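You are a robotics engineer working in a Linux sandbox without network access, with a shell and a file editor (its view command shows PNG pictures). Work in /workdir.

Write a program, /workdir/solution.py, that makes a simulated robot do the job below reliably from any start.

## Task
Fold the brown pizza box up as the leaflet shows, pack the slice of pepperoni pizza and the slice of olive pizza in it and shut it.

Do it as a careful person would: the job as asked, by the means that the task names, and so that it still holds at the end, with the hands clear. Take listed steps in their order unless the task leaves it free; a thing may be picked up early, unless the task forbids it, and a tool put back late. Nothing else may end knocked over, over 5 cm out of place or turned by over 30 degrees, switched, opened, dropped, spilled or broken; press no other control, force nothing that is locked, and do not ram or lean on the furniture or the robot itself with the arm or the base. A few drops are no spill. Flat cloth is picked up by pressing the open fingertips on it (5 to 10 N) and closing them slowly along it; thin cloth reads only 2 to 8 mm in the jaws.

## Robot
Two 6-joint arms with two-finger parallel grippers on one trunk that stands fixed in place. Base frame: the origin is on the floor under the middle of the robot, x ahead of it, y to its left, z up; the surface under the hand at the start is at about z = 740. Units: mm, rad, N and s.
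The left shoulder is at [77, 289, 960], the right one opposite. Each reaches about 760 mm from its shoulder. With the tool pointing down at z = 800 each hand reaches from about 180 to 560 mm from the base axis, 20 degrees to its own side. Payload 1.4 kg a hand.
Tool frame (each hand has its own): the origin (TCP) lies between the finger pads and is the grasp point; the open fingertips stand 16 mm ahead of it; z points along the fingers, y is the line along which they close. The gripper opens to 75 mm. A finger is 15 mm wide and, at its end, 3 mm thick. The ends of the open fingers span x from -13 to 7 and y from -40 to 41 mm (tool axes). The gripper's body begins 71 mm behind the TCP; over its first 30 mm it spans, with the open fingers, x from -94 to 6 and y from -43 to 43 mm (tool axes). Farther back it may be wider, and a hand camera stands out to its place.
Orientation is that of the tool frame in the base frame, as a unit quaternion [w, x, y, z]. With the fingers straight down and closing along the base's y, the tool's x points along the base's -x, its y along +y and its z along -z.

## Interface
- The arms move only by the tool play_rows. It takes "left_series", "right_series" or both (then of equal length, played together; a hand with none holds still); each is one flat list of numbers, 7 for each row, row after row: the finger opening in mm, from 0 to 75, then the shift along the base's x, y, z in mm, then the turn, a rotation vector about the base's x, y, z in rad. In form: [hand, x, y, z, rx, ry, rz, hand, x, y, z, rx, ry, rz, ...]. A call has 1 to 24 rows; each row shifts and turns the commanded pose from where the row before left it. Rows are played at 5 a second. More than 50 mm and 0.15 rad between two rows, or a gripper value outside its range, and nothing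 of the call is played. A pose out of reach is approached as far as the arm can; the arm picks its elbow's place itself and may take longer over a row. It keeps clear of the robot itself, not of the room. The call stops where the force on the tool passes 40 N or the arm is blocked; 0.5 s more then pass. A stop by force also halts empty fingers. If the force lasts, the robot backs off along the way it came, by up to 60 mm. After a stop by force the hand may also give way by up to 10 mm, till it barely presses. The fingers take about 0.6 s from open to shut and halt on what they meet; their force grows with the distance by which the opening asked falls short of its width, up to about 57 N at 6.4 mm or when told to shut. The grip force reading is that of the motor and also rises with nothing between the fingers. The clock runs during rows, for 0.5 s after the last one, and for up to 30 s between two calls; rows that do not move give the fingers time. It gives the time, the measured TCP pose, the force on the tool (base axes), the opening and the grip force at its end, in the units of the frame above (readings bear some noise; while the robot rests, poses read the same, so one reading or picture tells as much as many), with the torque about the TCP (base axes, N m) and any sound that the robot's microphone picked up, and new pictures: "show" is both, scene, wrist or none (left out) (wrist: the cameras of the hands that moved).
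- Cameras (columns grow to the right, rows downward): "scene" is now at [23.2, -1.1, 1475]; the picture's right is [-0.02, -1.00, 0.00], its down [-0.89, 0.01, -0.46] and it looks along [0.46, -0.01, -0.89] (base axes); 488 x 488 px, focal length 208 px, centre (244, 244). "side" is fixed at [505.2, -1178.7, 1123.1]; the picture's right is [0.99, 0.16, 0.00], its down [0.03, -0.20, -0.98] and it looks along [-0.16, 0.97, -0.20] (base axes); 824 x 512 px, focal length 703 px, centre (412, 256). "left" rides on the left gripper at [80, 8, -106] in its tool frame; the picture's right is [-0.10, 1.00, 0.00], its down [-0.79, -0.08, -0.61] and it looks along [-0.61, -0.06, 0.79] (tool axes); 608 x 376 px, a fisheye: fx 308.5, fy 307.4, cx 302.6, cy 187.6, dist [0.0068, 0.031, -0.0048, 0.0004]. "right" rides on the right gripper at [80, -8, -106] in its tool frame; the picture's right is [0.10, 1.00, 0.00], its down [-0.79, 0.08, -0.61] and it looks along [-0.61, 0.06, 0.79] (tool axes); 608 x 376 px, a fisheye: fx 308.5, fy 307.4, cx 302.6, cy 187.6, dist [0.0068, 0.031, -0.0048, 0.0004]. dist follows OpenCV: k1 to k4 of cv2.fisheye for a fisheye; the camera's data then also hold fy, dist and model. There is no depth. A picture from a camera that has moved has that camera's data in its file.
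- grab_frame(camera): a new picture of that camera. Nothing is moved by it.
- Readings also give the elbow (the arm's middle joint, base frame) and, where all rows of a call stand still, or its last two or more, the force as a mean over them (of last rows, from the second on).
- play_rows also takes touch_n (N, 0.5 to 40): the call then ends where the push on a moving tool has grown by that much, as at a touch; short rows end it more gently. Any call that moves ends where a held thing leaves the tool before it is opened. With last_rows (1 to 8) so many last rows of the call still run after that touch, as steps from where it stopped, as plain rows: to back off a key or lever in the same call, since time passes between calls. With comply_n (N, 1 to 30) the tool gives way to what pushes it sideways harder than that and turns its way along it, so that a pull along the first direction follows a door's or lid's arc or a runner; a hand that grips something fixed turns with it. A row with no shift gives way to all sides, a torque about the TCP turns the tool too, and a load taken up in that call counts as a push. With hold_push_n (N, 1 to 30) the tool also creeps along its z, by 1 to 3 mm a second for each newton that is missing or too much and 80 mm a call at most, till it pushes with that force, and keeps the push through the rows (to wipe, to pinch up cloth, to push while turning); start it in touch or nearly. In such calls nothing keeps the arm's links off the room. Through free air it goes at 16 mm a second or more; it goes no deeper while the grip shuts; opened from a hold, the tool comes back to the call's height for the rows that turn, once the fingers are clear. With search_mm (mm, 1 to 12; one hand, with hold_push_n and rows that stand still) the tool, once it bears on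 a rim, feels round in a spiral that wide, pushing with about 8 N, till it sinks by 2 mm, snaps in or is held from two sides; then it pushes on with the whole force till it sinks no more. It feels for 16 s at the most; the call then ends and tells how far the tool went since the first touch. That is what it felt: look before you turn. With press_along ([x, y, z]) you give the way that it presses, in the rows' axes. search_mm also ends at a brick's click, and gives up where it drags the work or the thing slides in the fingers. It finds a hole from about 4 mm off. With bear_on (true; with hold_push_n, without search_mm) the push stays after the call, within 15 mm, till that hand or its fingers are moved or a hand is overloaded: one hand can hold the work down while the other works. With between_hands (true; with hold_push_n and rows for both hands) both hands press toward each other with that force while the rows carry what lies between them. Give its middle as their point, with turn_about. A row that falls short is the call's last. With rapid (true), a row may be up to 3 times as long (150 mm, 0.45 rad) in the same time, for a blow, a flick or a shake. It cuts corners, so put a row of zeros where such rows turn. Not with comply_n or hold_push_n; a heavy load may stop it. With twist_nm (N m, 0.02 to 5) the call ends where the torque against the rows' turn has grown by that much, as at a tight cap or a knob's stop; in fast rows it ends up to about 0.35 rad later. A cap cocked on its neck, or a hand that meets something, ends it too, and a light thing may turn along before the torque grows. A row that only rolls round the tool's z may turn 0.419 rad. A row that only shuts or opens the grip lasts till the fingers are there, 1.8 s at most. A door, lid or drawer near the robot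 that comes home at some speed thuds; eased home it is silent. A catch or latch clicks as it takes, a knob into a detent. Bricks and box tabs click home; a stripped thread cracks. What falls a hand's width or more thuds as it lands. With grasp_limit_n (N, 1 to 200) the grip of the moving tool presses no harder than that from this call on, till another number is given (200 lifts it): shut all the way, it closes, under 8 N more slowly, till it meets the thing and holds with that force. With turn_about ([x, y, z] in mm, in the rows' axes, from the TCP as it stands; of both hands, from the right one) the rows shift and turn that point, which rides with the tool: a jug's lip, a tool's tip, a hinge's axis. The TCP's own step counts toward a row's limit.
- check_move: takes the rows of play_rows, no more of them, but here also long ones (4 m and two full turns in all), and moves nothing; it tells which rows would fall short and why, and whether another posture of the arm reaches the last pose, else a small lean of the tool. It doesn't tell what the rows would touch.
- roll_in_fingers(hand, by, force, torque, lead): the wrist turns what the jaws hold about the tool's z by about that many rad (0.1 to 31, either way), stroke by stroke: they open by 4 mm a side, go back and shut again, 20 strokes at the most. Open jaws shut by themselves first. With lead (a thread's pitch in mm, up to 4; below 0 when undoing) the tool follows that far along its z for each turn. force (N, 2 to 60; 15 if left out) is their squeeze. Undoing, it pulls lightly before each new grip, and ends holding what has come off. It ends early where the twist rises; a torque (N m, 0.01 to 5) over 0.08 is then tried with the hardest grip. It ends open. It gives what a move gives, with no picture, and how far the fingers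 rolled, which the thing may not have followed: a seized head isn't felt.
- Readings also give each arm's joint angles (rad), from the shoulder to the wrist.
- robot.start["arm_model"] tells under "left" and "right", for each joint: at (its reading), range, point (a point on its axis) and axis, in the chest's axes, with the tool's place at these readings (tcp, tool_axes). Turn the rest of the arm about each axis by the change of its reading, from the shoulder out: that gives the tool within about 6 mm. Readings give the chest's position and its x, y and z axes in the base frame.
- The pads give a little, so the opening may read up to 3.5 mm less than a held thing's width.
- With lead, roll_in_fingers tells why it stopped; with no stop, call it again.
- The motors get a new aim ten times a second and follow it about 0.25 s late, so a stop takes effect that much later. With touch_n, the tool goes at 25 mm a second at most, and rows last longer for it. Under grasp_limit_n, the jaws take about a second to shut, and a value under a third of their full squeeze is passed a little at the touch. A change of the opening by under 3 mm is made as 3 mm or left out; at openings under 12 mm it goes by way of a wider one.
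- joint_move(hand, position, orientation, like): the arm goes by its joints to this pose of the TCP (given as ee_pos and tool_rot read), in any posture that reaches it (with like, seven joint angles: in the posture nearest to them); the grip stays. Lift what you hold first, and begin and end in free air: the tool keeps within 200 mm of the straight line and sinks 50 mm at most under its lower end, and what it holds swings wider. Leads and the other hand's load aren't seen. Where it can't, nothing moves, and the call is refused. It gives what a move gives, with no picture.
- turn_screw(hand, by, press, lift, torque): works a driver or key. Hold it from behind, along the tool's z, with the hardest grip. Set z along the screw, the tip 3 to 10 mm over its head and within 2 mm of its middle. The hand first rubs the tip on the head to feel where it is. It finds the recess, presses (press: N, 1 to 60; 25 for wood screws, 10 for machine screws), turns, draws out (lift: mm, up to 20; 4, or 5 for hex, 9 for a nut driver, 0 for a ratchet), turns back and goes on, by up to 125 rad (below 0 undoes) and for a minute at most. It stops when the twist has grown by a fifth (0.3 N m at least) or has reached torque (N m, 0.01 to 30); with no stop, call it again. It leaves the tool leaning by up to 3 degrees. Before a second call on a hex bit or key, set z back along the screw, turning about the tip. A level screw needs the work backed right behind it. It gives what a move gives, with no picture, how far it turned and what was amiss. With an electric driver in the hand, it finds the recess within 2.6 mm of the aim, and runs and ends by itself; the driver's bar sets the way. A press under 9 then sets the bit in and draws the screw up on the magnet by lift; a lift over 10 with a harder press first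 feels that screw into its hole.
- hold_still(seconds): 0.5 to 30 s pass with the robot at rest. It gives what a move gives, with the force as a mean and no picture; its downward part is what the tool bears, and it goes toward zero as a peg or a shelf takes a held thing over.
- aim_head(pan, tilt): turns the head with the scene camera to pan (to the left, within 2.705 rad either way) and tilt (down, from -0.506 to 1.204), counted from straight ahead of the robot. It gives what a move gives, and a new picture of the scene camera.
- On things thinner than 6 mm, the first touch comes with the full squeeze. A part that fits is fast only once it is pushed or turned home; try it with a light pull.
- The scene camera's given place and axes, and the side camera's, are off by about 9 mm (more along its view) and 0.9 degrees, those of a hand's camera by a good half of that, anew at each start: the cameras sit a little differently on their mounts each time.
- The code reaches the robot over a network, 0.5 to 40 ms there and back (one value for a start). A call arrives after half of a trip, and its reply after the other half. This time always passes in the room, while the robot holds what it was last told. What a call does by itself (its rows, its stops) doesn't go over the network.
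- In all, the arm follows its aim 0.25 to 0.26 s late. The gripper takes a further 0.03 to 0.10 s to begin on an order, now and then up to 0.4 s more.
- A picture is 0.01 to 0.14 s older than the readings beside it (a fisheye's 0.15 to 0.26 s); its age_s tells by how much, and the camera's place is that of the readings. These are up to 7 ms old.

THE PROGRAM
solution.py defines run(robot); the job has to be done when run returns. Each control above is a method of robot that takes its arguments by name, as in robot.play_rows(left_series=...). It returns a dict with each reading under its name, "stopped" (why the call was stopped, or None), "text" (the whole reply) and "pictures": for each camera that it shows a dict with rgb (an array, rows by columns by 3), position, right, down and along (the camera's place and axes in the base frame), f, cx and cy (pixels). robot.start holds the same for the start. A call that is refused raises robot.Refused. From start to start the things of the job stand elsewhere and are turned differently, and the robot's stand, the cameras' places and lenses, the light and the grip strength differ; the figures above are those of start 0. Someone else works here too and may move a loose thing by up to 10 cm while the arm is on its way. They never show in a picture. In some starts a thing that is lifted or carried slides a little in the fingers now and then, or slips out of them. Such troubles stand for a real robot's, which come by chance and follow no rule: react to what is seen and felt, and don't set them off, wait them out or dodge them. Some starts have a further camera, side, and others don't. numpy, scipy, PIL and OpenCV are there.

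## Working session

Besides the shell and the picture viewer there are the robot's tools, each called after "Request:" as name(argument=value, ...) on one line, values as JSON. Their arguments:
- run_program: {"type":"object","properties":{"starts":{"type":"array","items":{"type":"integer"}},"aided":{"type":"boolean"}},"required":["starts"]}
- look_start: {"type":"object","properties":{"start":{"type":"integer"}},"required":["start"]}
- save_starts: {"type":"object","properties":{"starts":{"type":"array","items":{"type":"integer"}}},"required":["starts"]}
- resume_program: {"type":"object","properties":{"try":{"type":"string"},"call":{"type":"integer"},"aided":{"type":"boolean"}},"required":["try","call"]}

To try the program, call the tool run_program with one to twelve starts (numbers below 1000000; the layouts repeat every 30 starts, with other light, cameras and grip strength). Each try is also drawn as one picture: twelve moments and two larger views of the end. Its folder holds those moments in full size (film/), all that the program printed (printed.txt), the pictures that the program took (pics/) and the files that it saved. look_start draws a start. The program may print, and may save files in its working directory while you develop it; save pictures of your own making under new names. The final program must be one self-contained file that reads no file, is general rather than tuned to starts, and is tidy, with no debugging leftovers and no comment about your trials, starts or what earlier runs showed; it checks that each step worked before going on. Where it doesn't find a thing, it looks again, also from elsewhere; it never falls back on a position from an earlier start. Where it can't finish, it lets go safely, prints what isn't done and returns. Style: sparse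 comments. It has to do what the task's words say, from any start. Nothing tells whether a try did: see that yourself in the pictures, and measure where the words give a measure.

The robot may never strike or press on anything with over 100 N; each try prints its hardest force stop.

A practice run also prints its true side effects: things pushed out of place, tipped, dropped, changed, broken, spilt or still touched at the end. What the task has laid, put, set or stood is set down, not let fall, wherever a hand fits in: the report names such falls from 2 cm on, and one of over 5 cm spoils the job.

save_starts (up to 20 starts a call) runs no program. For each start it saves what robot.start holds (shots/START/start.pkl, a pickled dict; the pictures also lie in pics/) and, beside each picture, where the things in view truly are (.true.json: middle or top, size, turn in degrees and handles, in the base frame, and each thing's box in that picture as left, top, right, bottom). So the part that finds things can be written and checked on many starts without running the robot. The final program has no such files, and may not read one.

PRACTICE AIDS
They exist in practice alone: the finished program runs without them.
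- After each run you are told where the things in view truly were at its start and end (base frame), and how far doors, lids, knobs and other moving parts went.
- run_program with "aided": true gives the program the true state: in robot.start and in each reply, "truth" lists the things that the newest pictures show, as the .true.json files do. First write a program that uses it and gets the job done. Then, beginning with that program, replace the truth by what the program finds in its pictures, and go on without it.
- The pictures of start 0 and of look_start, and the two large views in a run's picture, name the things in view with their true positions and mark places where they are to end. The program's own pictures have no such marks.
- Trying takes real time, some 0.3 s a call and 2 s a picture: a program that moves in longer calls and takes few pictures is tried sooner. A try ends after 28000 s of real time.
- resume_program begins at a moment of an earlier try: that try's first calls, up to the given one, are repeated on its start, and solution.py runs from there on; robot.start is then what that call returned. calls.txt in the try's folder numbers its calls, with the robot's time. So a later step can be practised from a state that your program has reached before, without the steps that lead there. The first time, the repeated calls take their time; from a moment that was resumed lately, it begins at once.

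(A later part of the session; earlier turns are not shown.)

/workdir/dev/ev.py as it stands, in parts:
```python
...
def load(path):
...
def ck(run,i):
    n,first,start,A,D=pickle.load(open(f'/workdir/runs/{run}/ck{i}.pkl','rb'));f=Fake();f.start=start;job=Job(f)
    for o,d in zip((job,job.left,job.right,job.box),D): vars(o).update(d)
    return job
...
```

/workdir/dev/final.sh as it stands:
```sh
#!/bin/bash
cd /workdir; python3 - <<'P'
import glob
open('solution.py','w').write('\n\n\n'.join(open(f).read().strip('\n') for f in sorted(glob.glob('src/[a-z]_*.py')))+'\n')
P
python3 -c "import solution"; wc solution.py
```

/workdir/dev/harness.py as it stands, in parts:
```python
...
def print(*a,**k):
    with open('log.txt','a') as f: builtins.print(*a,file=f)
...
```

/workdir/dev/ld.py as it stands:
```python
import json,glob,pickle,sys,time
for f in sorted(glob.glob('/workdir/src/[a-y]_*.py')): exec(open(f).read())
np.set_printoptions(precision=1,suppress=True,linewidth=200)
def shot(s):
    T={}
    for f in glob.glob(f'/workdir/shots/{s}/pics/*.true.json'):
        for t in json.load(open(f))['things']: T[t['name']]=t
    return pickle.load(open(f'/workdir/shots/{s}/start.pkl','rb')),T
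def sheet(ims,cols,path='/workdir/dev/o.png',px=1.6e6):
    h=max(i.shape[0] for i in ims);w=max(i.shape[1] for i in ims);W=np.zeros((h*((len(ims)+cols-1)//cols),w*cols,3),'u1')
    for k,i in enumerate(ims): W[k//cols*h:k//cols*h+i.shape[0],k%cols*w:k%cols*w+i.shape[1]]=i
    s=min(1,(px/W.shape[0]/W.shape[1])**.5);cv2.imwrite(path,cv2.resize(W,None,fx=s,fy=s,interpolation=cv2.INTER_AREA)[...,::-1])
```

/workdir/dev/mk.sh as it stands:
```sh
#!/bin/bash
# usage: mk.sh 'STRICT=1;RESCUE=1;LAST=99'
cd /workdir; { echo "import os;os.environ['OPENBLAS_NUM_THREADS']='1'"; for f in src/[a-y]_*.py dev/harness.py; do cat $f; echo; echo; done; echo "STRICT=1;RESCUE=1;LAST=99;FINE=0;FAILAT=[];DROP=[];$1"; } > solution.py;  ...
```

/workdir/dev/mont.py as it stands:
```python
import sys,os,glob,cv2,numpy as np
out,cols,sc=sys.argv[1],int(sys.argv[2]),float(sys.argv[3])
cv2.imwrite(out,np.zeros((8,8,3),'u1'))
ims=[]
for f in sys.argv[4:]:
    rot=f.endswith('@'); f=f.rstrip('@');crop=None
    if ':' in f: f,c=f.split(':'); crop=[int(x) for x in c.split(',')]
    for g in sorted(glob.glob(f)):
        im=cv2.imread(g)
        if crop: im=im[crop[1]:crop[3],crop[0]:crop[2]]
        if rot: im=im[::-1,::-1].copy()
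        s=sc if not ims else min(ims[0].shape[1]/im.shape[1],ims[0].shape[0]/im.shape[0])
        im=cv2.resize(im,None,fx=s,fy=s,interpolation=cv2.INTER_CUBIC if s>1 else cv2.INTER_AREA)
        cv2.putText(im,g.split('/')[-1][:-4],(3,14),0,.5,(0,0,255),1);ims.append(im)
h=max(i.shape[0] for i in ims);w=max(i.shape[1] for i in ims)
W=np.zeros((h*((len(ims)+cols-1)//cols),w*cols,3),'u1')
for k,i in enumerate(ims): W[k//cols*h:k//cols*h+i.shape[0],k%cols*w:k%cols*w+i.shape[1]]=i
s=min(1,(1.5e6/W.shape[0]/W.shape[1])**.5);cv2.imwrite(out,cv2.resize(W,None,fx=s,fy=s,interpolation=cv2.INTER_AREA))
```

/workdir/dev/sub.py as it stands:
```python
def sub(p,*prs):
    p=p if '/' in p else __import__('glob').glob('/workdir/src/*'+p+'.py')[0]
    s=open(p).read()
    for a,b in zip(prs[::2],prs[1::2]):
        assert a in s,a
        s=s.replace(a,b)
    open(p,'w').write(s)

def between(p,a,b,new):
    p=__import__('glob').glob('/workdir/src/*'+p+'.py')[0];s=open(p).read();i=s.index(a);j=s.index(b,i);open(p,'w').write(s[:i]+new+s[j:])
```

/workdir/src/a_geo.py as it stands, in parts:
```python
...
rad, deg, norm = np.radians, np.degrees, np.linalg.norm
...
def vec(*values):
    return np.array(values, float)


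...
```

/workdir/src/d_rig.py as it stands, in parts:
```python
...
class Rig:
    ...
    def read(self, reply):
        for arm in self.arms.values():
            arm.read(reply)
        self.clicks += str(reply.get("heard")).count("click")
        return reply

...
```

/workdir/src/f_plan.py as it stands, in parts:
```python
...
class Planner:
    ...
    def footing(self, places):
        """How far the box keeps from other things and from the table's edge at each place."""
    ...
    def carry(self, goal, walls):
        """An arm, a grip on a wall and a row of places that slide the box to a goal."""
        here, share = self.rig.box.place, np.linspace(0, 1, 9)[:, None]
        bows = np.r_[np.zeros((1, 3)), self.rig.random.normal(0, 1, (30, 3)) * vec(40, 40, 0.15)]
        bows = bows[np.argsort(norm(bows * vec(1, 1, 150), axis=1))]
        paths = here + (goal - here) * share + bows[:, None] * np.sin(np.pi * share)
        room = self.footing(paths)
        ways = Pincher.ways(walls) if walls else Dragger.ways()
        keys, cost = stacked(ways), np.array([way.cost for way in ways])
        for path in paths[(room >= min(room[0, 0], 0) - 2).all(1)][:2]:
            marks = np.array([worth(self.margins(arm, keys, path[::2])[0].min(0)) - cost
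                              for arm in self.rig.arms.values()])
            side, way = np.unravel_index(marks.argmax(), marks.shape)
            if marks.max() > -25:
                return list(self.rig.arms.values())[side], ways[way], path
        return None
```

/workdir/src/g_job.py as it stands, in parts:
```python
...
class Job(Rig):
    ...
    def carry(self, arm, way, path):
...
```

View /tmp/m.png

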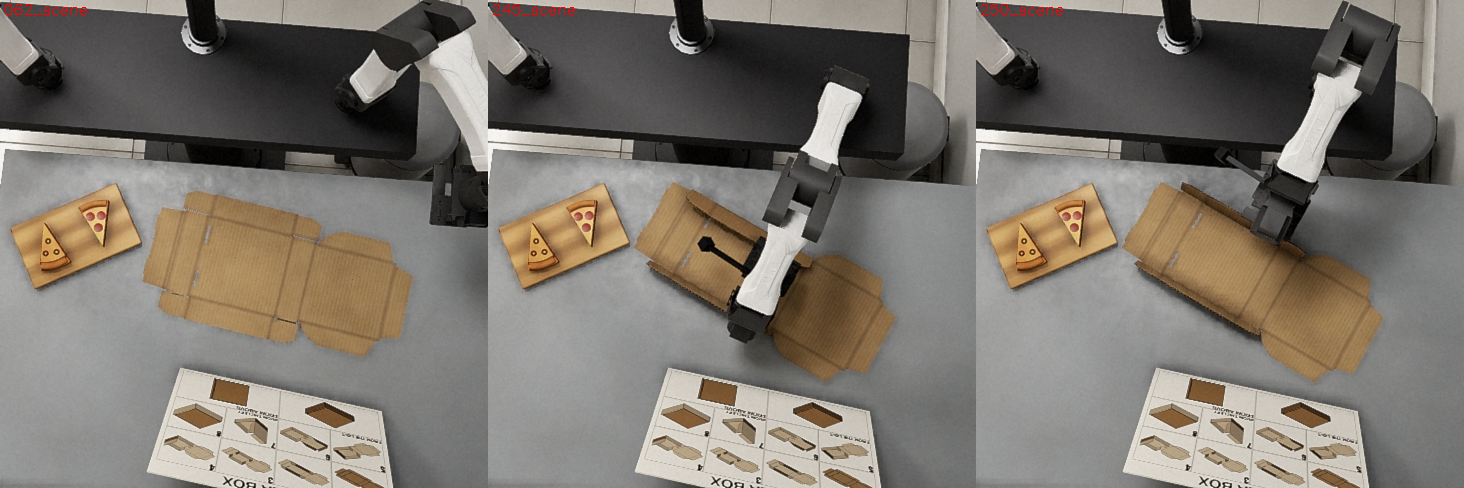

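```bash
cd /workdir && cat > /tmp/t.py <<'E'
import pickle,sys
exec(open('/workdir/dev/ev.py').read())
for i in (1,2,3,4):
    d=pickle.load(open(f'/workdir/runs/117_start235/ck{i}.pkl','rb'))[4][0]
    print(i,d['board'])
E
python3 /tmp/t.py; sed -n 112,130p dev/harness.py | cut -c1-220
```

```text
1 [ 373.6 -223.5    0.5]
2 [ 373.6 -223.5    0.5]
3 [ 373.6 -223.5    0.5]
4 [ 387.  -257.7    0.3]
        print('  box',s.box.place*vec(1,1,57.3),'board',s.board*vec(1,1,57.3),'leaflet',s.things[0][0],'edge',s.edge[0][0].round(),s.edge[1]);return ok
    def prepare(s,*a,**k):
        t=time.process_time();o=super().prepare(*a,**k);n=len(o)//2
        print('  plan',s.box.place*vec(1,1,57.3),*[f'{x.side[0]}:{type(w).__name__}'+','.join(f'{k[:3]}{np.round(v)}' for k,v in vars(w).items() if k in('offset','flip','pitch','along','lean','heading','twist','grip','be
    def carry(s,arm,way,path):
        print('  carry',arm.side[0],getattr(way,'wall','drag'),path[0]*vec(1,1,57.3),path[-1]*vec(1,1,57.3));super().carry(arm,way,path)
    def report(s,e):
        s.planner.caution=0 if isinstance(e,OutOfReach) else min(s.planner.caution+5,12)
        print('!',s.robot.n,'FAILED',str(e)[:50],*[f'{x.name}:{x.lineno}' for x in traceback.extract_tb(e.__traceback__)][1:])
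        if STRICT: raise Abort('failed')
    def check_surroundings(s,views):
        old=s.board,s.leaflet;super().check_surroundings(views)
        for n,a,b in zip(('board','leaflet'),old,(s.board,s.leaflet)):
            if a is not None and a is not b: print('!',s.robot.n,'MOVED',n,a,b)
def flat(o): return {k:({a:tuple(b) for a,b in v.items()} if k=='slices' else v) for k,v in vars(o).items() if k not in('robot','arms','left','right','box','chain','planner')}
uid=time.time()
def save(job,i):
    spy=job.robot;r,n=spy.played;name=f'ck{i}' if i%1==0 else f'ck{i}_{spy.n}'
    pickle.dump((tuple(r['left_joint angles'])+tuple(r['right_joint angles'])+(r['clock'],),uid,name),open(name+'.key','wb'))
```

```bash
cd /workdir && python3 dev/mont.py /tmp/m.png 3 1 runs/117_start235/pics/250_scene.png runs/117_start235/pics/265_scene.png runs/117_start235/pics/302_scene.png; tail -5 runs/117_start235/log.txt | cut -c1-400; grep -n "  box\|carry" runs/117_start235/log.txt | cut -c1-200 | head; python3 -c "
import json,glob
for f in glob.glob('/workdir/shots/25/pics/*scene*.true.json'):
    for t in json.load(open(f)): print(t)
" | cut -c1-300
```

```text
  S782 pepperoni [328.7 -11.6 125.4] 0.47 [ -58.2  -22.9 -109.5]
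  S782 olive [ 405.   110.7 -149. ] 0.39 [-41.2  56.4 158.1]
    783 travel:1232 r[-357. -412. 233.] lag[-0.3 1.4 -2.5] w74.7 g0.0 F[ 0. -0. 0.] |  410 28 741 22.0 0
END done 783 1630.6
FINAL s+=90 fe+=90 be+=90 s-=88 fe-=91 be-=90 front=90 top=90 inner=89 w+=90 w-=93 flap=86 back=88 lid=94
37:  box [402.  118.4  -8.5] board [ 373.6 -223.5   28.8] leaflet [778.8 201.4 843.2] edge 193.0 [-1. -0.  0.]
119:  carry l ('side', 1) [334.6 152.7  -7.2] [370.3 132.9 -23.7]
132:    141 carry:2072 l[110. -73. 19.] lag[ 0.5 1. -2.6] w2.4 g29.5 F[-3. 1. 0.] | s+=88 368 124 744 -25.0 1
133:    142 carry:2078 l[ 87. -35. 82.] lag[-0.2 0.2 -4.1] w45.0 g0.0 F[ 0. -0. -1.] | s+=75 368 124 742 -25.0 0
205:  carry l ('side', -1) [385.8 124.6 -24.5] [437.6  76.7  16.7]
215:    222 carry:2072 l[ -5. -77. 16.] lag[ 6.2 -1.4 0. ] w2.4 g28.7 F[-3. 1. 1.] |  432 72 743 14.0 1
216:    223 carry:2072 l[ -2. -77. 16.] lag[ 2.9 -0.7 0.2] w2.4 g29.5 F[-2. 1. 1.] |  434 70 743 15.0 1
217:    224 carry:2078 l[-86. -3. 80.] lag[-0.5 3.6 -1.7] w45.3 g0.0 F[ 0. 0. -1.] | s-=76 434 70 742 15.0 0
222:  carry l ('side', 1) [435.6  76.9  16.4] [373.9  94.   -7. ]
236:    240 carry:2072 l[32. 33. 10.] lag[ 7.7 -2.2 6.4] w2.4 g31.4 F[ 2. -2. 0.] |  366 85 742 -7.0 0
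time_s
things
```

View /tmp/m.png

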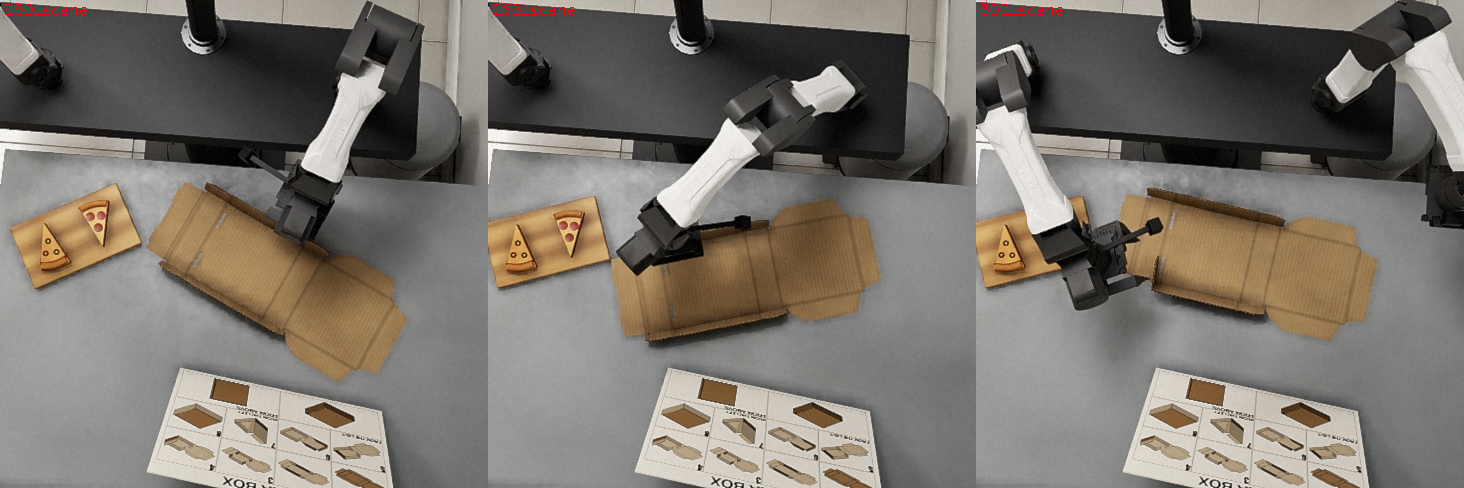

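```bash
cd /workdir && sed -n 330,520p src/g_job.py; sed -n 800,935p src/g_job.py
```

```text
        self.move(arm, way.pose(5), step=5)
        self.move(arm, way.pose(1, 4), rows=4)
        self.move(arm, way.pose(0, 20))
        self.play()
        self.box.loosen(1.5)

    def fold_ear(self, hinge, enough):
        side, root = PANELS[hinge][:2]
        spots = [(0, -40), (0, 40),
                 *grid((-60, 0, 60), (170, 240, -175)[:2 + (self.box.angle("front") < 10)])]
        arm, holder, way, hold = self.prepare(
            Sweeper.ways(hinge, self.box.folds), Presser.ways(spots, root), enough=-16)
        self.hold_down(holder, hold)
        self.visit(arm, way.hover(-12).off(15 * Z, 75))
        self.look(arm, side, hinge)
        way.frame, start = panel_frames(None, self.box.folds)[side], self.box.angle(hinge) - 12
        self.move(arm, way.hover(start))
        self.clench(arm)
        self.move(arm, way.pose(start).off(6 * hinge[1] * X), step=10)
        self.settle(arm, 2.5)
        for angle in np.linspace(start, EAR_FOLD, 18):
            self.move(arm, way.pose(angle, np.interp(angle - start, [10, 26], [0, 1.4])))
        arm.wait(2)
        self.play()
        for angle in np.linspace(EAR_FOLD - 20, 80, 4):
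            self.move(arm, way.pose(angle, 0))
        self.play()
        for hand in (arm, holder):
            hand.withdraw(0)
            hand.shift(72 * Z, step=20)
        self.box.expect(hinge, 84, 10)
        self.box.expect(side, self.box.angle(side) - 4, 5)
        self.box.loosen(2)
        self.park(holder)
        self.inspect(arm, root * vec(0.6, 1, 0) + 20 * Z, side, hinge)
        return self.box.angle(hinge) > enough

    def fold_front(self):
        arm, holder, way, hold = self.prepare(Roller.ways(), SideHolder.ways(),
                                              enough=-14, moving="front")
        front, top, inner = (self.box.angle(hinge) for hinge in FRONT)
        self.pinch(holder, hold, SIDES[0], 8)
        holder.withdraw(65, 35)
        self.box.expect(SIDES[0], 77, 3)
        self.pinch(holder, hold, SIDES[1], 8)
        self.inspect(arm, vec(0, -120, 0))
        with self.trying():
            if front < 25:
                self.lift_front(arm, holder, way)
            else:
                self.right_front(arm, holder, way, front, top, inner)
            self.bend_front(arm, holder, way, hold, max(top, 9), max(inner, 6))
            self.roll_front(arm, way, max(inner, 16))
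            self.seat_tabs(arm, way)
            self.park(arm)
            holder.withdraw(65, 35)
            self.play()
        self.park(arm)
        return self.turned_out(holder, ROLLED, *UNROLLED)

    def bear_down(self, holder, *force, rows=8):
        holder.line(push=turn(Z, self.box.place[2]) @ force, rows=rows)

    def lift_front(self, arm, holder, way):
        """Tip the box, so that the shut fingers get under its front edge, and raise that."""
        home = holder.pose()[0] - 1.5 * Z
        holder.shift(20 * Z, push=0.5 * Z, step=6)
        self.settle(holder)
        self.visit(arm, way.under(-212, 55))
        self.clench(arm)
        for y, z in ((-203, 7), (-199, 4)):
            self.move(arm, way.under(y, z), step=8)
            self.settle(arm, 1)
        self.move(arm, way.under(-186, 5, Y), step=4)
        self.move(arm, way.under(-181, 11, (0, 1.5, 0.5)), rows=3)
        self.play()
        holder.line(home, push=-Z, rows=5)
        self.bear_down(holder, 0, -1, -20)
        self.move(arm, way.under(-183, 13, (0, 2.5, 2)), rows=5)
        arm.wait(6)
        for angle in range(10, 91, 5):
            self.move(arm, way.raising(angle))
        self.play()

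    def right_front(self, arm, holder, way, front, top, inner):
        """Stand a front wall up again that has sprung back."""
        first = way.rolling(top - 10, inner, 32, -36, 0, 48, front - 10)
        self.visit(arm, first.off(60 * upward(54, -1)))
        self.bear_down(holder, 0, -1, -20)
        self.move(arm, first, step=8)
        for angle in np.linspace(front, 90.5, 10):
            self.move(arm, way.rolling(top + 5, inner + 5, 32, -36, 2.3, 48, angle), step=8)
        self.play()

    def bend_front(self, arm, holder, way, hold, top, inner):
        """Bend the inner wall over the first ear, and hold it while the holder changes sides."""
        for hinge, angle in zip((*FRONT, *FRONT_EARS), (89, top, inner, 90, 90)):
            self.box.expect(hinge, angle, 3 + top / 10)
        self.box.x[:2] -= 0.6 * holder.lag()[:2]
        self.box.loosen(4)
        if self.glance(arm, "front", held=True) and self.box.angle("front") < 70:
            raise Failed("the front wall stayed down")
        if top < 15:
            self.move(arm, way.rolling(10, 7, 33, -32, 3.5, 48), rows=8)
        self.bear_down(holder, 0, -3, -20)
        for angle in (15, 25, 35, 45):
            self.move(arm, way.rolling(max(angle, top), max(inner, 13), 32, -38, 5, 48), rows=3)
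        self.play(grasp_limit_n=25)
        self.move(arm, way.bent(max(inner, 16)), rows=4)
        self.bear_down(holder, 0, 0, -10, rows=4)
        self.play()
        holder.withdraw(65, 35)
        self.play()
        for hinge, angle in zip(("top", "inner", *SIDES, *FRONT_EARS),
                                (60, max(inner, 13), 80, 86, 107, 95)):
            self.box.expect(hinge, angle, 4)
        self.box.loosen(2)
        self.pinch(holder, hold, SIDES[0], 8, held=True)
        holder.line(holder.pose()[0] - 2 * Z)
        self.bear_down(holder, 0, -3, -20)
        for hinge, angle in zip(("top", SIDES[0], FRONT_EARS[0]), (73, 90, 90)):
            self.box.expect(hinge, angle, 3)
        self.glance(arm, held=True)

    def roll_front(self, arm, way, inner):
        self.move(arm, way.bent(inner, 1), rows=8)
        arm.wait(2)
        self.play()
        self.move(arm, way.rolled(54 + inner), rows=8)
        for angle in np.linspace(64 + inner, 160, 9):
            self.move(arm, way.rolled(angle), rows=3)
            arm.wait(1)
        self.play(grasp_limit_n=25)

    def seat_tabs(self, arm, way):
        """Squeeze the inner wall against the ears; the inner finger rises to let the tabs slide."""
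        for enough in (10.5, 10.5, 10.5, 11.5, 12.5, 14):
            self.move(arm, way.squeezing(3, arm.width + 3), rows=3)
            for share in np.linspace(0.2, 1, 5):
                self.move(arm, way.squeezing(3 - 7 * share, arm.width * (1 - share)), rows=2)
                arm.wait(2)
            self.play(grasp_limit_n=40)
            if arm.width < enough and self.rock_tabs(arm, way):
                break
        arm.withdraw(62, 35)
        self.play(grasp_limit_n=20)

    def rock_tabs(self, arm, way):
        """Rock the tabs into their slots; tells whether the wall stays doubled."""
        for lean, limit, force in ((5, 40, 14), (-3, 20, 1), (6, 20, 16), (-3, 12, 1),
                                   (6, 12, 13), (5, 7, 8)):
            self.move(arm, way.squeezing(lean, 0, force), rows=4)
            arm.wait(3)
            self.play(grasp_limit_n=limit)
            if self.clicks > 1:
                return True
        arm.line(push=np.zeros(3), rows=2)
        arm.grip(24, 18)
        self.play()
        self.clench(arm, 8)
        return arm.width < 13

    def latch(self):
        arm, way = self.prepare(Latcher.ways())
        self.visit(arm, way.ridge(35).off(0, 75))
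        self.look(arm)
        self.clench(arm)
        self.move(arm, way.ridge(15))
        self.settle(arm, 1)
        self.move(arm, way.ridge(1), step=5)
        self.move(arm, way.ridge(0, 22), rows=12)
        arm.wait(2)
        self.play()
        arm.withdraw(40)
        self.play()
        self.box.loosen(2)
        return self.clicks > 1

    def raise_back(self):
        holds = [way for way in Presser.ways(grid((-40, 0, 40), (-20, 15)), 15 * Y)
                 if way.clears_walls()]
        arm, holder, way, hold = self.prepare(Hoister.ways(WINGS), holds, enough=-10, moving="back")
        self.inspect(holder, 20 * Z, *{"back"} - self.box.fixed)
        self.hold_down(holder, hold)
        wing, start = self.pinch(arm, way, way.wall, 14), self.box.angle("back")
        self.box.expect("back", start + 8, 8)
        for angle in np.linspace(start, way.top, 16):
            self.move(arm, way.raised(angle, 3.5))
        arm.wait(3)
        self.play()
        for angle in np.linspace(way.top, 20, 10):
        self.play()
        self.lowered = True
        tucker.withdraw(0)
        self.move(tucker, tuck.holding().off(vec(0, -60, 4)), step=15)
        self.play()
        self.box.expect("back", 90.5, 0.5)
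        self.box.expect("lid", 57, 4)
        self.box.loosen(3)

    def tuck_flap(self, arm, tucker, way, tuck):
        self.visit(tucker, tuck.tucking(57, 55, 0).off(vec(0, -15, 40), 75))
        self.glance(tucker, "lid", "flap", held=True)
        lid, flap = self.box.angle("lid"), self.box.angle("flap")
        self.move(tucker, tuck.tucking(lid, flap, 0).off(25 * Z), rows=3)
        self.move(tucker, tuck.tucking(lid, flap - 14, 0), step=8)
        self.settle(tucker)
        for step in ((lid, flap + 6, 0.5), (lid + 3, flap + 16, 1.3)):
            self.move(tucker, tuck.tucking(*step), rows=3)
        self.play(grasp_limit_n=20)
        self.move(arm, way.lowering(60).off(vec(0, 25, 30)))
        self.move(arm, way.backing().off(vec(0, 15, 50)))
        self.move(arm, way.backing().off(8 * Y), step=12)
        self.settle(arm)
        self.move(arm, way.backing(), step=4)
        self.play()
        for lid, flap, force in ((64, 80, 2.5), (68, 92, 3.6), (72, 104, 4.5),
                                 (76, 104, 4.5), (79, 101, 4)):
            self.move(tucker, tuck.tucking(lid, flap, force), rows=3)
            self.move(arm, way.backing(force * np.sin(rad(lid + flap - 90))), rows=3)
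            self.insist(arm, tucker)
        self.move(arm, way.backing(), rows=3)

    def press_lid(self, tucker, tuck):
        """Tells whether the finger got all the way down."""
        self.move(tucker, tuck.pressing(14, 2.5, 46), step=8, rows=7)
        self.move(tucker, tuck.pressing(16, 2.5), rows=4)
        self.move(tucker, tuck.pressing(0, 3), rows=5)
        self.insist(tucker)
        short = -tucker.lag()[2]
        tucker.withdraw(50)
        return short < 3

    def let_go(self):
        """Put back what is held, and lift the fingers off the work."""
        for arm in self.arms.values():
            if arm.rows:
                arm.forget_plan()
        for arm in sorted(self.arms.values(), key=lambda arm: -arm.width):
            if arm.load:
                self.nip(arm)
            if arm.load and arm.width > 15:
                way, lie = arm.load
                if apart(self.held(arm, way).place, lie.place) > 30:
                    self.ferry(arm, way, lie.place)
                    self.settle(arm, 3)
                self.lay(arm, way, lie)
            arm.load = None
            if self.room(arm, arm.q_plan) < -5:
                arm.retreat()
            self.play(grasp_limit_n=20)

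    def achieve(self, tries, step, *details):
        self.planner.caution, lost = 0, False
        for _ in range(tries):
            try:
                if lost:
                    self.let_go()
                    if step != self.survey:
                        self.find_again()
                lost = False
                if step(*details):
                    return True
            except TROUBLES as trouble:
                self.report(trouble)
                lost = True
        return False

    @contextmanager
    def trying(self):
        """After a move that fails, go on with the fingers clear of the work."""
        try:
            yield
        except TROUBLES as trouble:
            self.report(trouble)
            self.let_go()

    def report(self, trouble):
        print("Trouble:", trouble)
        cramped = isinstance(trouble, OutOfReach)
        self.planner.caution = 0 if cramped else min(self.planner.caution + 5, 12)

    def finish(self):
        for _ in range(3):
            with suppress(*TROUBLES):
                self.let_go()
                for arm in self.arms.values():
                    self.park(arm)
                return

    def make_room(self):
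        self.prepare(Roller.ways(), SideHolder.ways(), enough=-11)
        return True

    def raise_side(self):
        sides = [hinge for hinge in SIDES if hinge not in self.walls]
        hinge = max(sides, key=lambda side: self.planner.choose([Creaser.ways(side)])[0])
        if self.crease(hinge, 48.2, 142, 72):
            self.walls.append(hinge)
        return len(self.walls) == 2

    def check_ears(self):
        arm = self.hand_for(placed(self.box.place, 80 * Y[None])[0])
        self.park(self.other(arm))
        self.inspect(arm, vec(0, 80, 25), *BACK_EARS)
        return all(self.box.angle(ear) > 80 or self.fold_ear(ear, 80) for ear in BACK_EARS)

    def steps(self):
        yield "find the things", 4, self.survey
        yield "raise the side walls", 14, self.raise_side
        yield "make room for the front wall", 4, self.make_room
        for ear in FRONT_EARS + BACK_EARS:
            yield f"fold the {ear[0]}s in", 6, self.fold_ear, ear, 76
        yield "roll the front wall over", 5, self.fold_front
        yield "press its tabs home", 4, self.latch
        yield "keep the back ears in", 5, self.check_ears
        for wing in WINGS:
            yield "raise the lid's wings", 6, self.crease, wing, 38, 180, 84
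        yield "raise the lid's flap", 5, self.crease, "flap", 39, 115, 48
        yield "raise the back wall", 5, self.raise_back
        yield "pack the slices", 14, self.pack
        yield "shut the lid", 6, self.shut
```

```bash
cd /workdir && grep -n "def gap" -A14 src/a_geo.py | head -50; grep -n "SAMPLES" src/*.py; grep -n "def block" -A6 src/a_geo.py; grep -n "def edge_samples" -A18 src/*.py | head -40; sed -n 40,60p dev/ev.py | cut -c1-250
```

```text
src/c_track.py:23:SAMPLES = edge_samples()
src/c_track.py:65:        panel, spot, way, across = SAMPLES
src/f_plan.py:51:                         for i, spot in zip(SAMPLES[0][::3], SAMPLES[1][::3])])
src/c_track.py:1:def edge_samples(step=5.0):
src/c_track.py-2-    """Points on the cut edges and creases: panel, place, direction, and the panel across."""
src/c_track.py-3-    names, rows = list(PANELS), []
src/c_track.py-4-    for name, (parent, point, out, outline) in PANELS.items():
src/c_track.py-5-        children = [child for child in HINGES if PANELS[child][0] == name]
src/c_track.py-6-        for a, b in zip(outline, np.roll(outline, -1, 0)):
src/c_track.py-7-            if any(max(abs((v - PANELS[c][1]) @ PANELS[c][2]) for v in (a, b)) < 0.1
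src/c_track.py-8-                   for c in children):
src/c_track.py-9-                continue
src/c_track.py-10-            crease = parent and max(abs((v - point) @ out) for v in (a, b)) < 0.1
src/c_track.py-11-            count = int(norm(b - a) / step)
src/c_track.py-12-            for t in (np.arange(count) + 0.5) / max(count, 1):
src/c_track.py-13-                rows.append([names.index(name), *(a + (b - a) * t), *unit(b - a),
src/c_track.py-14-                             names.index(parent) if crease else -1])
src/c_track.py-15-    rows = np.array(rows)
src/c_track.py-16-    return rows[:, 0].astype(int), rows[:, 1:4], rows[:, 4:7], rows[:, 7].astype(int)
src/c_track.py-17-
src/c_track.py-18-
src/c_track.py-19-def carried_by(name):
def ck(run,i):
    n,first,start,A,D=pickle.load(open(f'/workdir/runs/{run}/ck{i}.pkl','rb'));f=Fake();f.start=start;job=Job(f)
    for o,d in zip((job,job.left,job.right,job.box),D): vars(o).update(d)
    return job
def relook(i,k=1):
    job,v,rec=load(i);job.box.fixed=rec.get('fixed',set());f0=job.box.frames();im=draw(v,f0,(0,128,255),k=k)
    w=job.box.locate(v,rec['hinges'] or (),rec.get('held',False));x=job.box.x
    e=' '.join(f'{short(h)}={a:.0f}{job.box.angle(h)-a:+.0f}' for h,a in rec['live'].items() if abs(job.box.angle(h)-a)>4)
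    print(i,f'{w:.2f}',None if rec['place'] is None else np.round((job.box.place-rec['place']-rec['offset'])*vec(1,1,57.3),1),e)
    return label(draw(v,job.box.frames(),im=im,k=k) if w>.3 else im,i)
```

```bash
cd /workdir && grep -n "^def gap" -A14 src/*.py | cut -c1-130 | head -40; grep -n "^def block" -A5 src/*.py | cut -c1-130; cat > /tmp/t.py <<'E'
import pickle,sys,json
exec(open('/workdir/dev/ev.py').read())
job=ck('117_start235',2)
print(job.board*vec(1,1,57.3), job.box.place*vec(1,1,57.3))
for t in json.load(open(glob.glob('/workdir/shots/25/pics/*scene*.true.json')[0]))['things']: print({k:v for k,v in t.items() if k in('name','middle','turn','top','turn_deg','size')})
a=vec(385.8,124.6,rad(-24.5)); b=vec(437.6,76.7,rad(16.7))
print(job.planner.footing(np.linspace(a,b,9)))
print(job.planner.footing(np.linspace(a,b,41)).round())
print(job.things)
E
python3 /tmp/t.py
```

```text
src/d_rig.py:12:def gap(balls, radii, blocks):
src/d_rig.py-13-    """The least distance between each stack of balls and some blocks."""
src/d_rig.py-14-    least = np.full(balls.shape[:-2], 1e3)
src/d_rig.py-15-    for centre, r, half in blocks:
src/d_rig.py-16-        d = np.abs((balls - centre) @ r) - half
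src/d_rig.py-17-        far = norm(np.maximum(d, 0), axis=-1) + np.minimum(d.max(-1), 0) - radii
src/d_rig.py-18-        least = np.minimum(least, far.min(-1))
src/d_rig.py-19-    return least
src/d_rig.py-20-
src/d_rig.py-21-
src/d_rig.py:22:def gap_between(a, b):
src/d_rig.py-23-    square = dot(a, a)[..., None] + dot(b, b)[..., None, :] - 2 * a @ b.swapaxes(-1, -2)
src/d_rig.py-24-    return (np.sqrt(np.abs(square)) - Chain.RADII[:, None] - Chain.RADII).min((-1, -2))
src/d_rig.py-25-
src/d_rig.py-26-
src/d_rig.py-27-def card_blocks(frames):
src/d_rig.py-28-    return [block(p, r, PANELS[name][3].min(0) - 1.4 * Z, PANELS[name][3].max(0) + 1.4 * Z)
src/d_rig.py-29-            for name, (p, r) in frames.items()]
src/d_rig.py-30-
src/d_rig.py-31-
src/d_rig.py-32-TRUNK = [block(np.zeros(3), np.eye(3), (-165, -435, 793), (165, 435, 860)),
src/d_rig.py-33-         block(np.zeros(3), np.eye(3), (-100, -350, 860), (105, 350, 1500))]
src/d_rig.py-34-TOP = block(np.zeros(3), np.eye(3), (0, -1e3, 0), (1e3, 1e3, TABLE))
src/d_rig.py-35-SOFT = 3
src/d_rig.py-36-PARKED = vec(-0.7, 0.05, 1.75, 1.34, 1.57, -0.7)
src/d_rig.py:7:def block(p, r, low, high):
src/d_rig.py-8-    low, high = vec(*low), vec(*high)
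src/d_rig.py-9-    return p + r @ (low + high) / 2, r, (high - low) / 2
src/d_rig.py-10-
src/d_rig.py-11-
src/d_rig.py-12-def gap(balls, radii, blocks):
[ 373.6 -223.5   28.8] [385.8 124.6 -24.5]
{'name': 'brown pizza box', 'size': [173.0, 183.0, 3.0]}
{'name': 'slice of pepperoni pizza', 'size': [65.0, 99.0, 18.0]}
{'name': 'brown pizza box inside', 'top': [401.0, 112.0, 743.0], 'size': [146.0, 146.0]}
{'name': 'slice of olive pizza', 'size': [65.0, 99.0, 18.0]}
{'name': 'wooden serving board', 'size': [140.0, 240.0, 12.0]}
{'name': 'brown pizza box left side'}
{'name': 'brown pizza box back wall'}
{'name': 'brown pizza box left back ear'}
{'name': 'brown pizza box inner wall'}
{'name': 'brown pizza box right side'}
{'name': 'brown pizza box front wall'}
{'name': 'brown pizza box right back ear'}
{'name': 'brown pizza box left front ear'}
{'name': 'brown pizza box lid'}
{'name': 'brown pizza box left lid wing'}
{'name': 'brown pizza box wall top'}
[ -7.9  -3.2  -3.6  -5.4 -13.5 -19.5 -23.  -15.6   1.2]
[ -8.  -5.  -4.  -8.  -7.  -3.  -7.  -7.  -3.   0.  -4.  -6.  -4.  -5.  -8.  -5.  -7. -11.  -8. -10. -13. -11. -15. -19. -17. -20. -23. -21. -22. -23. -23. -23. -23. -22. -19. -16. -12.  -9.  -6.
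  -2.   1.]
[(array([778.8, 201.4, 843.2]), array([[ 0.9,  0.1,  0.5],
       [-0.1,  1. , -0.1],
       [-0.5,  0. ,  0.9]]), array([ 78. , 225. , 152.5])), (array([ 373.6, -223.5,  740. ]), array([[ 0.9, -0.5,  0. ],
       [ 0.5,  0.9,  0. ],
       [ 0. ,  0. ,  1. ]]), array([ 70., 120.,  12.])), (array([ 373.6, -223.5,  740. ]), array([[ 0.9, -0.5,  0. ],
       [ 0.5,  0.9,  0. ],
       [ 0. ,  0. ,  1. ]]), array([56., 98., 30.]))]
```

```bash
cd /workdir && cat > /tmp/t.py <<'E'
import pickle,sys,json
exec(open('/workdir/dev/ev.py').read())
for t in json.load(open(glob.glob('/workdir/shots/25/pics/*scene*.true.json')[0]))['things']:
    if 'board' in t['name']: print(t)
for r in sorted(glob.glob('runs/117*')+glob.glob('runs/104*')+glob.glob('runs/10[0-3]*')):
    n=int(r.split('start')[1])
    try: job=ck(r[5:],2)
    except Exception as e: continue
    t=[t for t in json.load(open(glob.glob(f'/workdir/shots/{n%30}/pics/*scene*.true.json')[0]))['things'] if 'board' in t['name']][0]
    c=t.get('centre') or t.get('middle') or t.get('center') or t.get('top')
    print(r,np.round(job.board[:2]-c[:2],1),round((deg(job.board[2])-[v for k,v in t.items() if 'turn' in k or 'yaw' in k][0]+90)%180-90,1))
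E
python3 /tmp/t.py; grep -c MOVED runs/1*/log.txt | grep -v ":0"; grep -h "MOVED board" runs/1*/log.txt runs/09*/log.txt | cut -c1-100
```

```text
{'name': 'wooden serving board', 'centre': [365.0, -238.0, 746.0], 'size': [140.0, 240.0, 12.0], 'yaw': -152.0, 'tilt': 0, 'foot_top_z': [740.0, 752.0], 'box': [307, 276, 410, 338]}
runs/104_start222 [-13.7  16.8] 0.3
runs/109_start222/log.txt:1
runs/117_start212/log.txt:1
runs/117_start235/log.txt:1
runs/117_start237/log.txt:1
! 226 MOVED board [ 373.6 -223.5    0.5] [ 387.  -257.7    0.3]Traceback (most recent call last):
  File "/tmp/t.py", line 9, in <module>
    t=[t for t in json.load(open(glob.glob(f'/workdir/shots/{n%30}/pics/*scene*.true.json')[0]))['things'] if 'board' in t['name']][0]
      ~~~~~~~~~~~~~~~~~~~~~~~~~~~~~~~~~~~~~~~~~~~~~~~~~~~~~~~~~~~~~~~~~~~~~~~~~~~~~~~~~~~~~~~~~~~~~~~~~~~~~~~~~~~~~~~~~~~~~~~~~~~~~^^^
IndexError: list index out of range
```

```bash
cd /workdir && grep -n "^ *22[0-4]" runs/117_start235/calls.txt | cut -c1-600; cat > /tmp/t.py <<'E'
import pickle,sys,json
exec(open('/workdir/dev/ev.py').read())
job=ck('117_start235',2)
a=vec(385.8,124.6,rad(-24.5)); b=vec(437.6,76.7,rad(16.7))
for k in range(6):
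    c=job.planner.carry(b,job.walls)
    if c:
        path=c[2];fine=np.concatenate([np.linspace(p,q,5)[:-1] for p,q in zip(path,path[1:])])
        print((path[4]-(a+b)/2)*vec(1,1,57.3),job.planner.footing(path).round(),job.planner.footing(fine).min())
    else: print(None)
E
python3 /tmp/t.py; grep -n "wooden" runs/117_start235/*.txt | cut -c1-300
```

```text
220:220 541.2 s play_rows
221:221 542.1 s play_rows
222:222 546.5 s play_rows
223:223 547.4 s play_rows
224:224 550.5 s play_rows
[12.3 28.8  1. ] [-8.  5. 17. 19. 12. -0. -8. -5.  1.] -10.473550975296689
[36.9 10.1  2.7] [-8.  4.  8.  2. -3. -6. -0.  1.  1.] -8.151055283547413
[38.4 10.6 -0.3] [-8.  2.  9.  7. -3. -7. -4. -1.  1.] -9.84899815036573
[16.3 34.5  2.5] [-8.  8. 22. 25. 17.  6. -5. -1.  1.] -7.946527530517049
[20.3 17.9  6.5] [-8.  4. 12.  6. -0. -6. -1.  1.  1.] -8.070940237036542
[15.1 46.3  3.7] [-8. 12. 30. 35. 28. 15.  3.  2.  1.] -7.946527530517049
```

```bash
cd /workdir && python3 - <<'E'
import sys; sys.path.insert(0,'dev')
from sub import *
sub('plan','''        bows = np.r_[np.zeros((1, 3)), self.rig.random.normal(0, 1, (30, 3)) * vec(40, 40, 0.15)]
        bows = bows[np.argsort(norm(bows * vec(1, 1, 150), axis=1))]
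        paths = here + (goal - here) * share + bows[:, None] * np.sin(np.pi * share)
        room = self.footing(paths)
''','''        bows = np.r_[np.zeros((1, 3)), self.rig.random.normal(0, 1, (40, 3)) * vec(40, 40, 0.15)]
        paths = here + (goal - here) * share + bows[:, None] * np.sin(np.pi * share)
        room = self.footing(paths)
        # The box trails the hand, so it needs more room on the way than at rest.
        tight = np.maximum(12 * np.sin(np.pi * share.T) - room, 0).sum(1)
        order = np.argsort(norm(bows * vec(1, 1, 150), axis=1) + 2 * tight)
''')
sub('plan','''        for path in paths[(room >= min(room[0, 0], 0) - 2).all(1)][:2]:
''','''        for path in paths[order][(room[order] >= min(room[0, 0], 0) - 2).all(1)][:3]:
''')
E
python3 /tmp/t.py; dev/final.sh; cat dev/dry.py | cut -c1-200 | head -70
```

```text
[41.1 28.9  2.3] [-8. 10. 22. 20. 15.  9.  8.  6.  1.] -7.946527530517049
[ 9.5 48.9  2.6] [-8. 13. 31. 37. 30. 17.  1. -1.  1.] -7.946527530517049
[16.9 48.1  6.2] [-8. 14. 32. 34. 27. 15.  7.  5.  1.] -7.946527530517049
[59.4 22.   0.9] [-8. 11. 20. 17. 12. 14. 14.  9.  1.] -7.946527530517049
[31.2 33.6  7.7] [-8. 13. 23. 20. 13. 12. 13.  9.  1.] -7.946527530517049
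[24.6 35.2 12.3] [-8. 15. 23. 17. 14. 17. 18. 12.  1.] -7.946527530517049
  2845  15466 130042 solution.py
"""Kinematic dry run: vision replaced by expectations."""
import sys,os,pickle;sys.path.insert(0,'/workdir');os.makedirs('/tmp/dry',exist_ok=True);os.chdir('/tmp/dry');open('log.txt','w')
import solution as S,numpy as np,traceback,time
W=pickle.load(open('/workdir/dev/worlds2.pkl','rb'))
class Mock:
    class Refused(Exception): pass
    n=rows=0
    def reply(s,cam=None):
        r={'stopped':None,'text':'','clock':1.0,'pictures':{},'heard':'click'};s.n+=1
        for n,a in s.job.arms.items(): r.update({n+'_joint angles':np.insert(a.q_plan,2,0),n+'_width':max(a.opening,s.w),n+'_force':[0,0,0],n+'_grip_force':0})
        if cam: r['pictures'][cam]=s.start['pictures'][cam]
        return r
    def play_rows(s,**k): s.rows+=max(len(v)//7 for n,v in k.items() if 'series' in n);return s.reply()
    def grab_frame(s,camera): return s.reply(camera)
for k in map(int,sys.argv[1:]):
    w=W[k];m=Mock();m.w=2;m.start=pickle.load(open(f'/workdir/shots/{k}/start.pkl','rb'));j=m.job=S.Job(m);t0=time.time()
    S.Tracker.update=S.Tracker.calibrate=S.Tracker.see_fingertips=S.Job.track=lambda *a,**k:1
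    S.Tracker.recognise=lambda t,v,st,h:([t.expect(h,*a) for h,a in st[0].items()],st[0])[1]
    S.find_box=lambda *a:(w['box'].copy(),1);S.find_board=lambda *a:(w['board'],1);S.find_leaflet=lambda *a:(w['leaflet'],1);S.find_table_edge=lambda *a:w['edges'][0]
    j.spot_slices=lambda arm,kinds,*a:{k:j.lies(w['slices'][S.KINDS.index(k)].copy())[0] for k in kinds};j.sight=lambda arm,kind,lies:lies[0];S.slide_to_fit=lambda v,p,*a:p
    def rk(kind,place,rake=j.rake):
        ok=rake(kind,place);p=w['slices'][S.KINDS.index(kind)];nc.append('rake' if ok else 'norake')
        if ok:
            near=np.clip(S.within(w['board'],j.hand_for(p).chain.foot),42-S.BOARD,S.BOARD-42)*(1,1,0);d=S.placed(w['board'],near[None])[0]-S.placed(p,12*S.Y[None])[0]
            p[:2]+=(S.unit(d)*min(110,S.norm(d)))[:2]
        return ok
    def sv(arm,way,*a,serve=j.serve): nc.append(arm.side[0]+'%d/%d/%d'%way.grip);serve(arm,way,*a)
    j.serve=sv
    def ly(arm,way,lie,lay=j.lay):
        i=int(np.argmin([S.apart(p,arm.load[1].place) for p in w['slices']]));lay(arm,way,lie);w['slices'][i]=lie.place
    def ps(arm,pose,start,end,f=j.planner.passage):
        o=f(arm,pose,start,end);nc.append('via%d,%d/%d,%d'%(S.norm((o[-1]-start)[:2]),S.deg((o[-1]-start)[2]),S.norm((end-o[-1])[:2]),S.deg(S.wrap((end-o[-1])[2]))));return o
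    j.planner.passage=ps
    j.rake,j.lay=rk,ly;w['slices']=list(w['slices'])
    nc=[]
    def cr(arm,way,path,car=j.carry):
        nc.append(i);car(arm,way,path)
        for n,p in enumerate(w['slices']):
            q=S.within(path[0],p)
            if i==14 and np.abs(q[:2]).max()<80: w['slices'][n]=path[-1]+S.turn(S.Z,path[-1][2])@q
    j.carry=cr
    def lg(*a): raise
    j.report=lg;j.covered=lambda a:True
    try:
        for i,st in enumerate(j.steps()):
            if i==14: pickle.dump([{k:v for k,v in vars(o).items() if not callable(v) and k not in('robot','arms','left','right','box','chain','planner')} for o in(j,j.left,j.right,j.box)],open(f'p{k}
            if i<14 and os.environ.get('PACK'): continue
            m.w=43 if 'pack' in st[0] else 1
            if not j.achieve(*st[1:]): raise S.Failed(st[0])
        print(k,'ok',m.n,m.rows,nc,round(time.time()-t0),flush=True)
    except S.Failed as e: print(k,'step',i,e,[f'{x.name}:{x.lineno}' for x in traceback.extract_tb(e.__traceback__)][-5:],flush=True)
```

```bash
cd /workdir && export OMP_NUM_THREADS=1; (python3 dev/dry.py 15 19 21 6 3 25 0 1 2 4 5 7 8 9 10 > /tmp/d1.txt 2>&1 &) ; python3 dev/dry.py 11 12 13 14 16 17 18 20 22 23 24 26 27 28 29 > /tmp/d2.txt 2>&1; sleep 60; cat /tmp/d1.txt /tmp/d2.txt | cut -c1-170
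```

```text
15 ok 584 4804 [1, 2, 3, 4, 5, 6, 7, 10, 11, 13, 14, 'r0/8/-4', 'via0,-129/220,0', 14, 'r180/16/-4', 'via0,17/232,0', 15] 47
19 ok 521 4533 [1, 2, 3, 4, 6, 11, 13, 14, 'r0/8/4', 'via76,114/114,0', 'r180/24/4', 'via0,-3/317,0'] 37
21 ok 518 4402 [1, 2, 3, 6, 7, 11, 14, 'r0/8/-4', 'via0,-97/245,0', 14, 'r180/16/-4', 'via0,53/274,0'] 28
6 ok 544 4558 [1, 2, 3, 6, 7, 10, 11, 13, 14, 'r0/8/0', 'via0,134/173,0', 14, 'r180/16/-4', 'via0,124/295,0'] 29
3 ok 540 4583 [1, 2, 3, 4, 6, 7, 11, 14, 'r0/8/-4', 'via0,-62/241,0', 14, 'r180/16/-4', 'via57,88/231,0'] 32
25 ok 480 4150 [2, 3, 4, 'r0/8/8', 'via0,110/307,0', 14, 'r180/16/4', 'via0,-37/355,0'] 27
0 ok 507 4379 [1, 3, 4, 6, 14, 'r0/0/0', 'via0,-1/291,0', 14, 'r180/8/-4', 'via0,150/348,0'] 31
1 ok 508 4449 [2, 3, 6, 11, 14, 'r0/8/-4', 'via0,3/245,0', 14, 'r180/8/-4', 'via61,152/245,0'] 21
2 ok 522 4507 [1, 3, 4, 5, 6, 11, 'r180/16/4', 'via0,75/361,0', 'rake', 14, 'r0/16/0', 'via0,77/360,0'] 28
4 ok 511 4430 [2, 3, 4, 6, 7, 'r0/8/0', 'via0,139/300,0', 14, 'r180/8/-4', 'via158,143/237,0'] 38
5 ok 533 4531 [1, 2, 3, 4, 6, 7, 11, 13, 'r0/8/4', 'via69,136/278,0', 14, 'r180/16/4', 'via0,-6/441,0'] 38
7 ok 504 4303 [1, 2, 4, 5, 14, 'r0/8/4', 'via0,56/358,0', 14, 'r180/16/-4', 'via70,49/282,0'] 27
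8 ok 572 4776 [1, 1, 2, 3, 4, 5, 6, 7, 10, 14, 'r0/8/-4', 'via0,-8/251,0', 14, 'r180/16/-4', 'via0,137/330,0', 15] 35
9 ok 538 4451 [1, 2, 3, 4, 6, 10, 14, 'r0/8/-4', 'via0,36/338,0', 14, 'r180/16/-4', 'via79,170/318,0', 15] 36
10 ok 510 4439 [1, 4, 5, 6, 14, 'r0/8/4', 'via0,110/272,0', 14, 'r180/16/-4', 'via146,110/219,0'] 23
11 ok 554 4703 [2, 3, 4, 5, 6, 7, 11, 14, 'r0/0/-4', 'via0,-75/319,0', 14, 'r180/16/-4', 'via0,69/383,0', 15] 36
12 ok 559 4636 [1, 1, 2, 3, 6, 7, 10, 11, 13, 14, 'r180/0/0', 'via0,45/254,19', 14, 'r0/0/4', 'via0,45/269,19'] 34
13 ok 530 4498 [3, 4, 5, 6, 7, 11, 14, 'r0/8/4', 'via0,120/250,0', 14, 'r180/16/-4', 'via64,119/259,0'] 30
14 ok 556 4665 [1, 2, 3, 6, 7, 10, 11, 14, 'r0/0/-4', 'via0,-52/250,0', 14, 'r180/16/-4', 'via0,89/324,0', 15] 29
16 ok 526 4467 [2, 3, 4, 6, 11, 14, 'r0/0/4', 'via0,-2/378,0', 'rake', 14, 'r180/8/-4', 'via0,-4/290,0'] 27
17 ok 571 4613 [1, 2, 3, 4, 6, 7, 10, 11, 13, 14, 'r0/8/-4', 'via0,3/281,0', 14, 'r180/8/-4', 'via0,141/355,0', 15] 36
18 ok 528 4514 [1, 1, 2, 3, 4, 5, 11, 'r0/16/4', 'via0,24/302,0', 'rake', 14, 'r180/16/-4', 'via0,15/266,0'] 29
20 ok 519 4459 [2, 3, 6, 7, 11, 14, 'r0/24/0', 'via0,89/330,0', 'r180/24/0', 'via0,91/444,0', 15] 27
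22 ok 488 4193 [1, 3, 4, 6, 'r0/8/-8', 'via0,-14/365,0', 14, 'r180/16/-4', 'via90,126/363,0'] 26
23 ok 527 4411 [1, 2, 3, 4, 6, 7, 14, 'r0/8/-4', 'via0,35/306,0', 14, 'r0/0/-4', 'via0,-174/326,0'] 32
24 ok 533 4541 [1, 2, 3, 4, 6, 7, 14, 'r0/8/-4', 'via0,-40/216,0', 14, 'r180/16/-4', 'via0,106/322,0'] 28
26 ok 486 4259 [1, 5, 6, 'r0/8/-8', 'via0,-89/286,0', 14, 'r180/16/-4', 'via0,51/340,0'] 20
27 ok 502 4373 [1, 3, 4, 6, 'r0/8/0', 'via0,-123/344,0', 'rake', 14, 'r0/0/-4', 'via0,31/348,0'] 27
28 ok 520 4492 [2, 3, 6, 7, 11, 13, 'r0/16/4', 'via0,-12/265,0', 14, 'r180/16/-4', 'via0,-11/214,0'] 28
29 ok 501 4215 [3, 6, 7, 11, 14, 'r0/8/0', 'via62,62/249,0', 14, 'r180/8/-4', 'via128,64/193,0'] 24
```

```bash
cd /workdir
dev/mk.sh 'STRICT=0;RESCUE=0' && tail -5 solution.py | cut -c1-200
```

```text
        if not STRICT: job.finish()
    spy.grab_frame(camera='scene');print('FINAL',' '.join(f'{short(h)}={v:.0f}' for h,v in {**spy.A,**spy.live}.items()))


STRICT=1;RESCUE=1;LAST=99;FINE=0;FAILAT=[];DROP=[];STRICT=0;RESCUE=0
```

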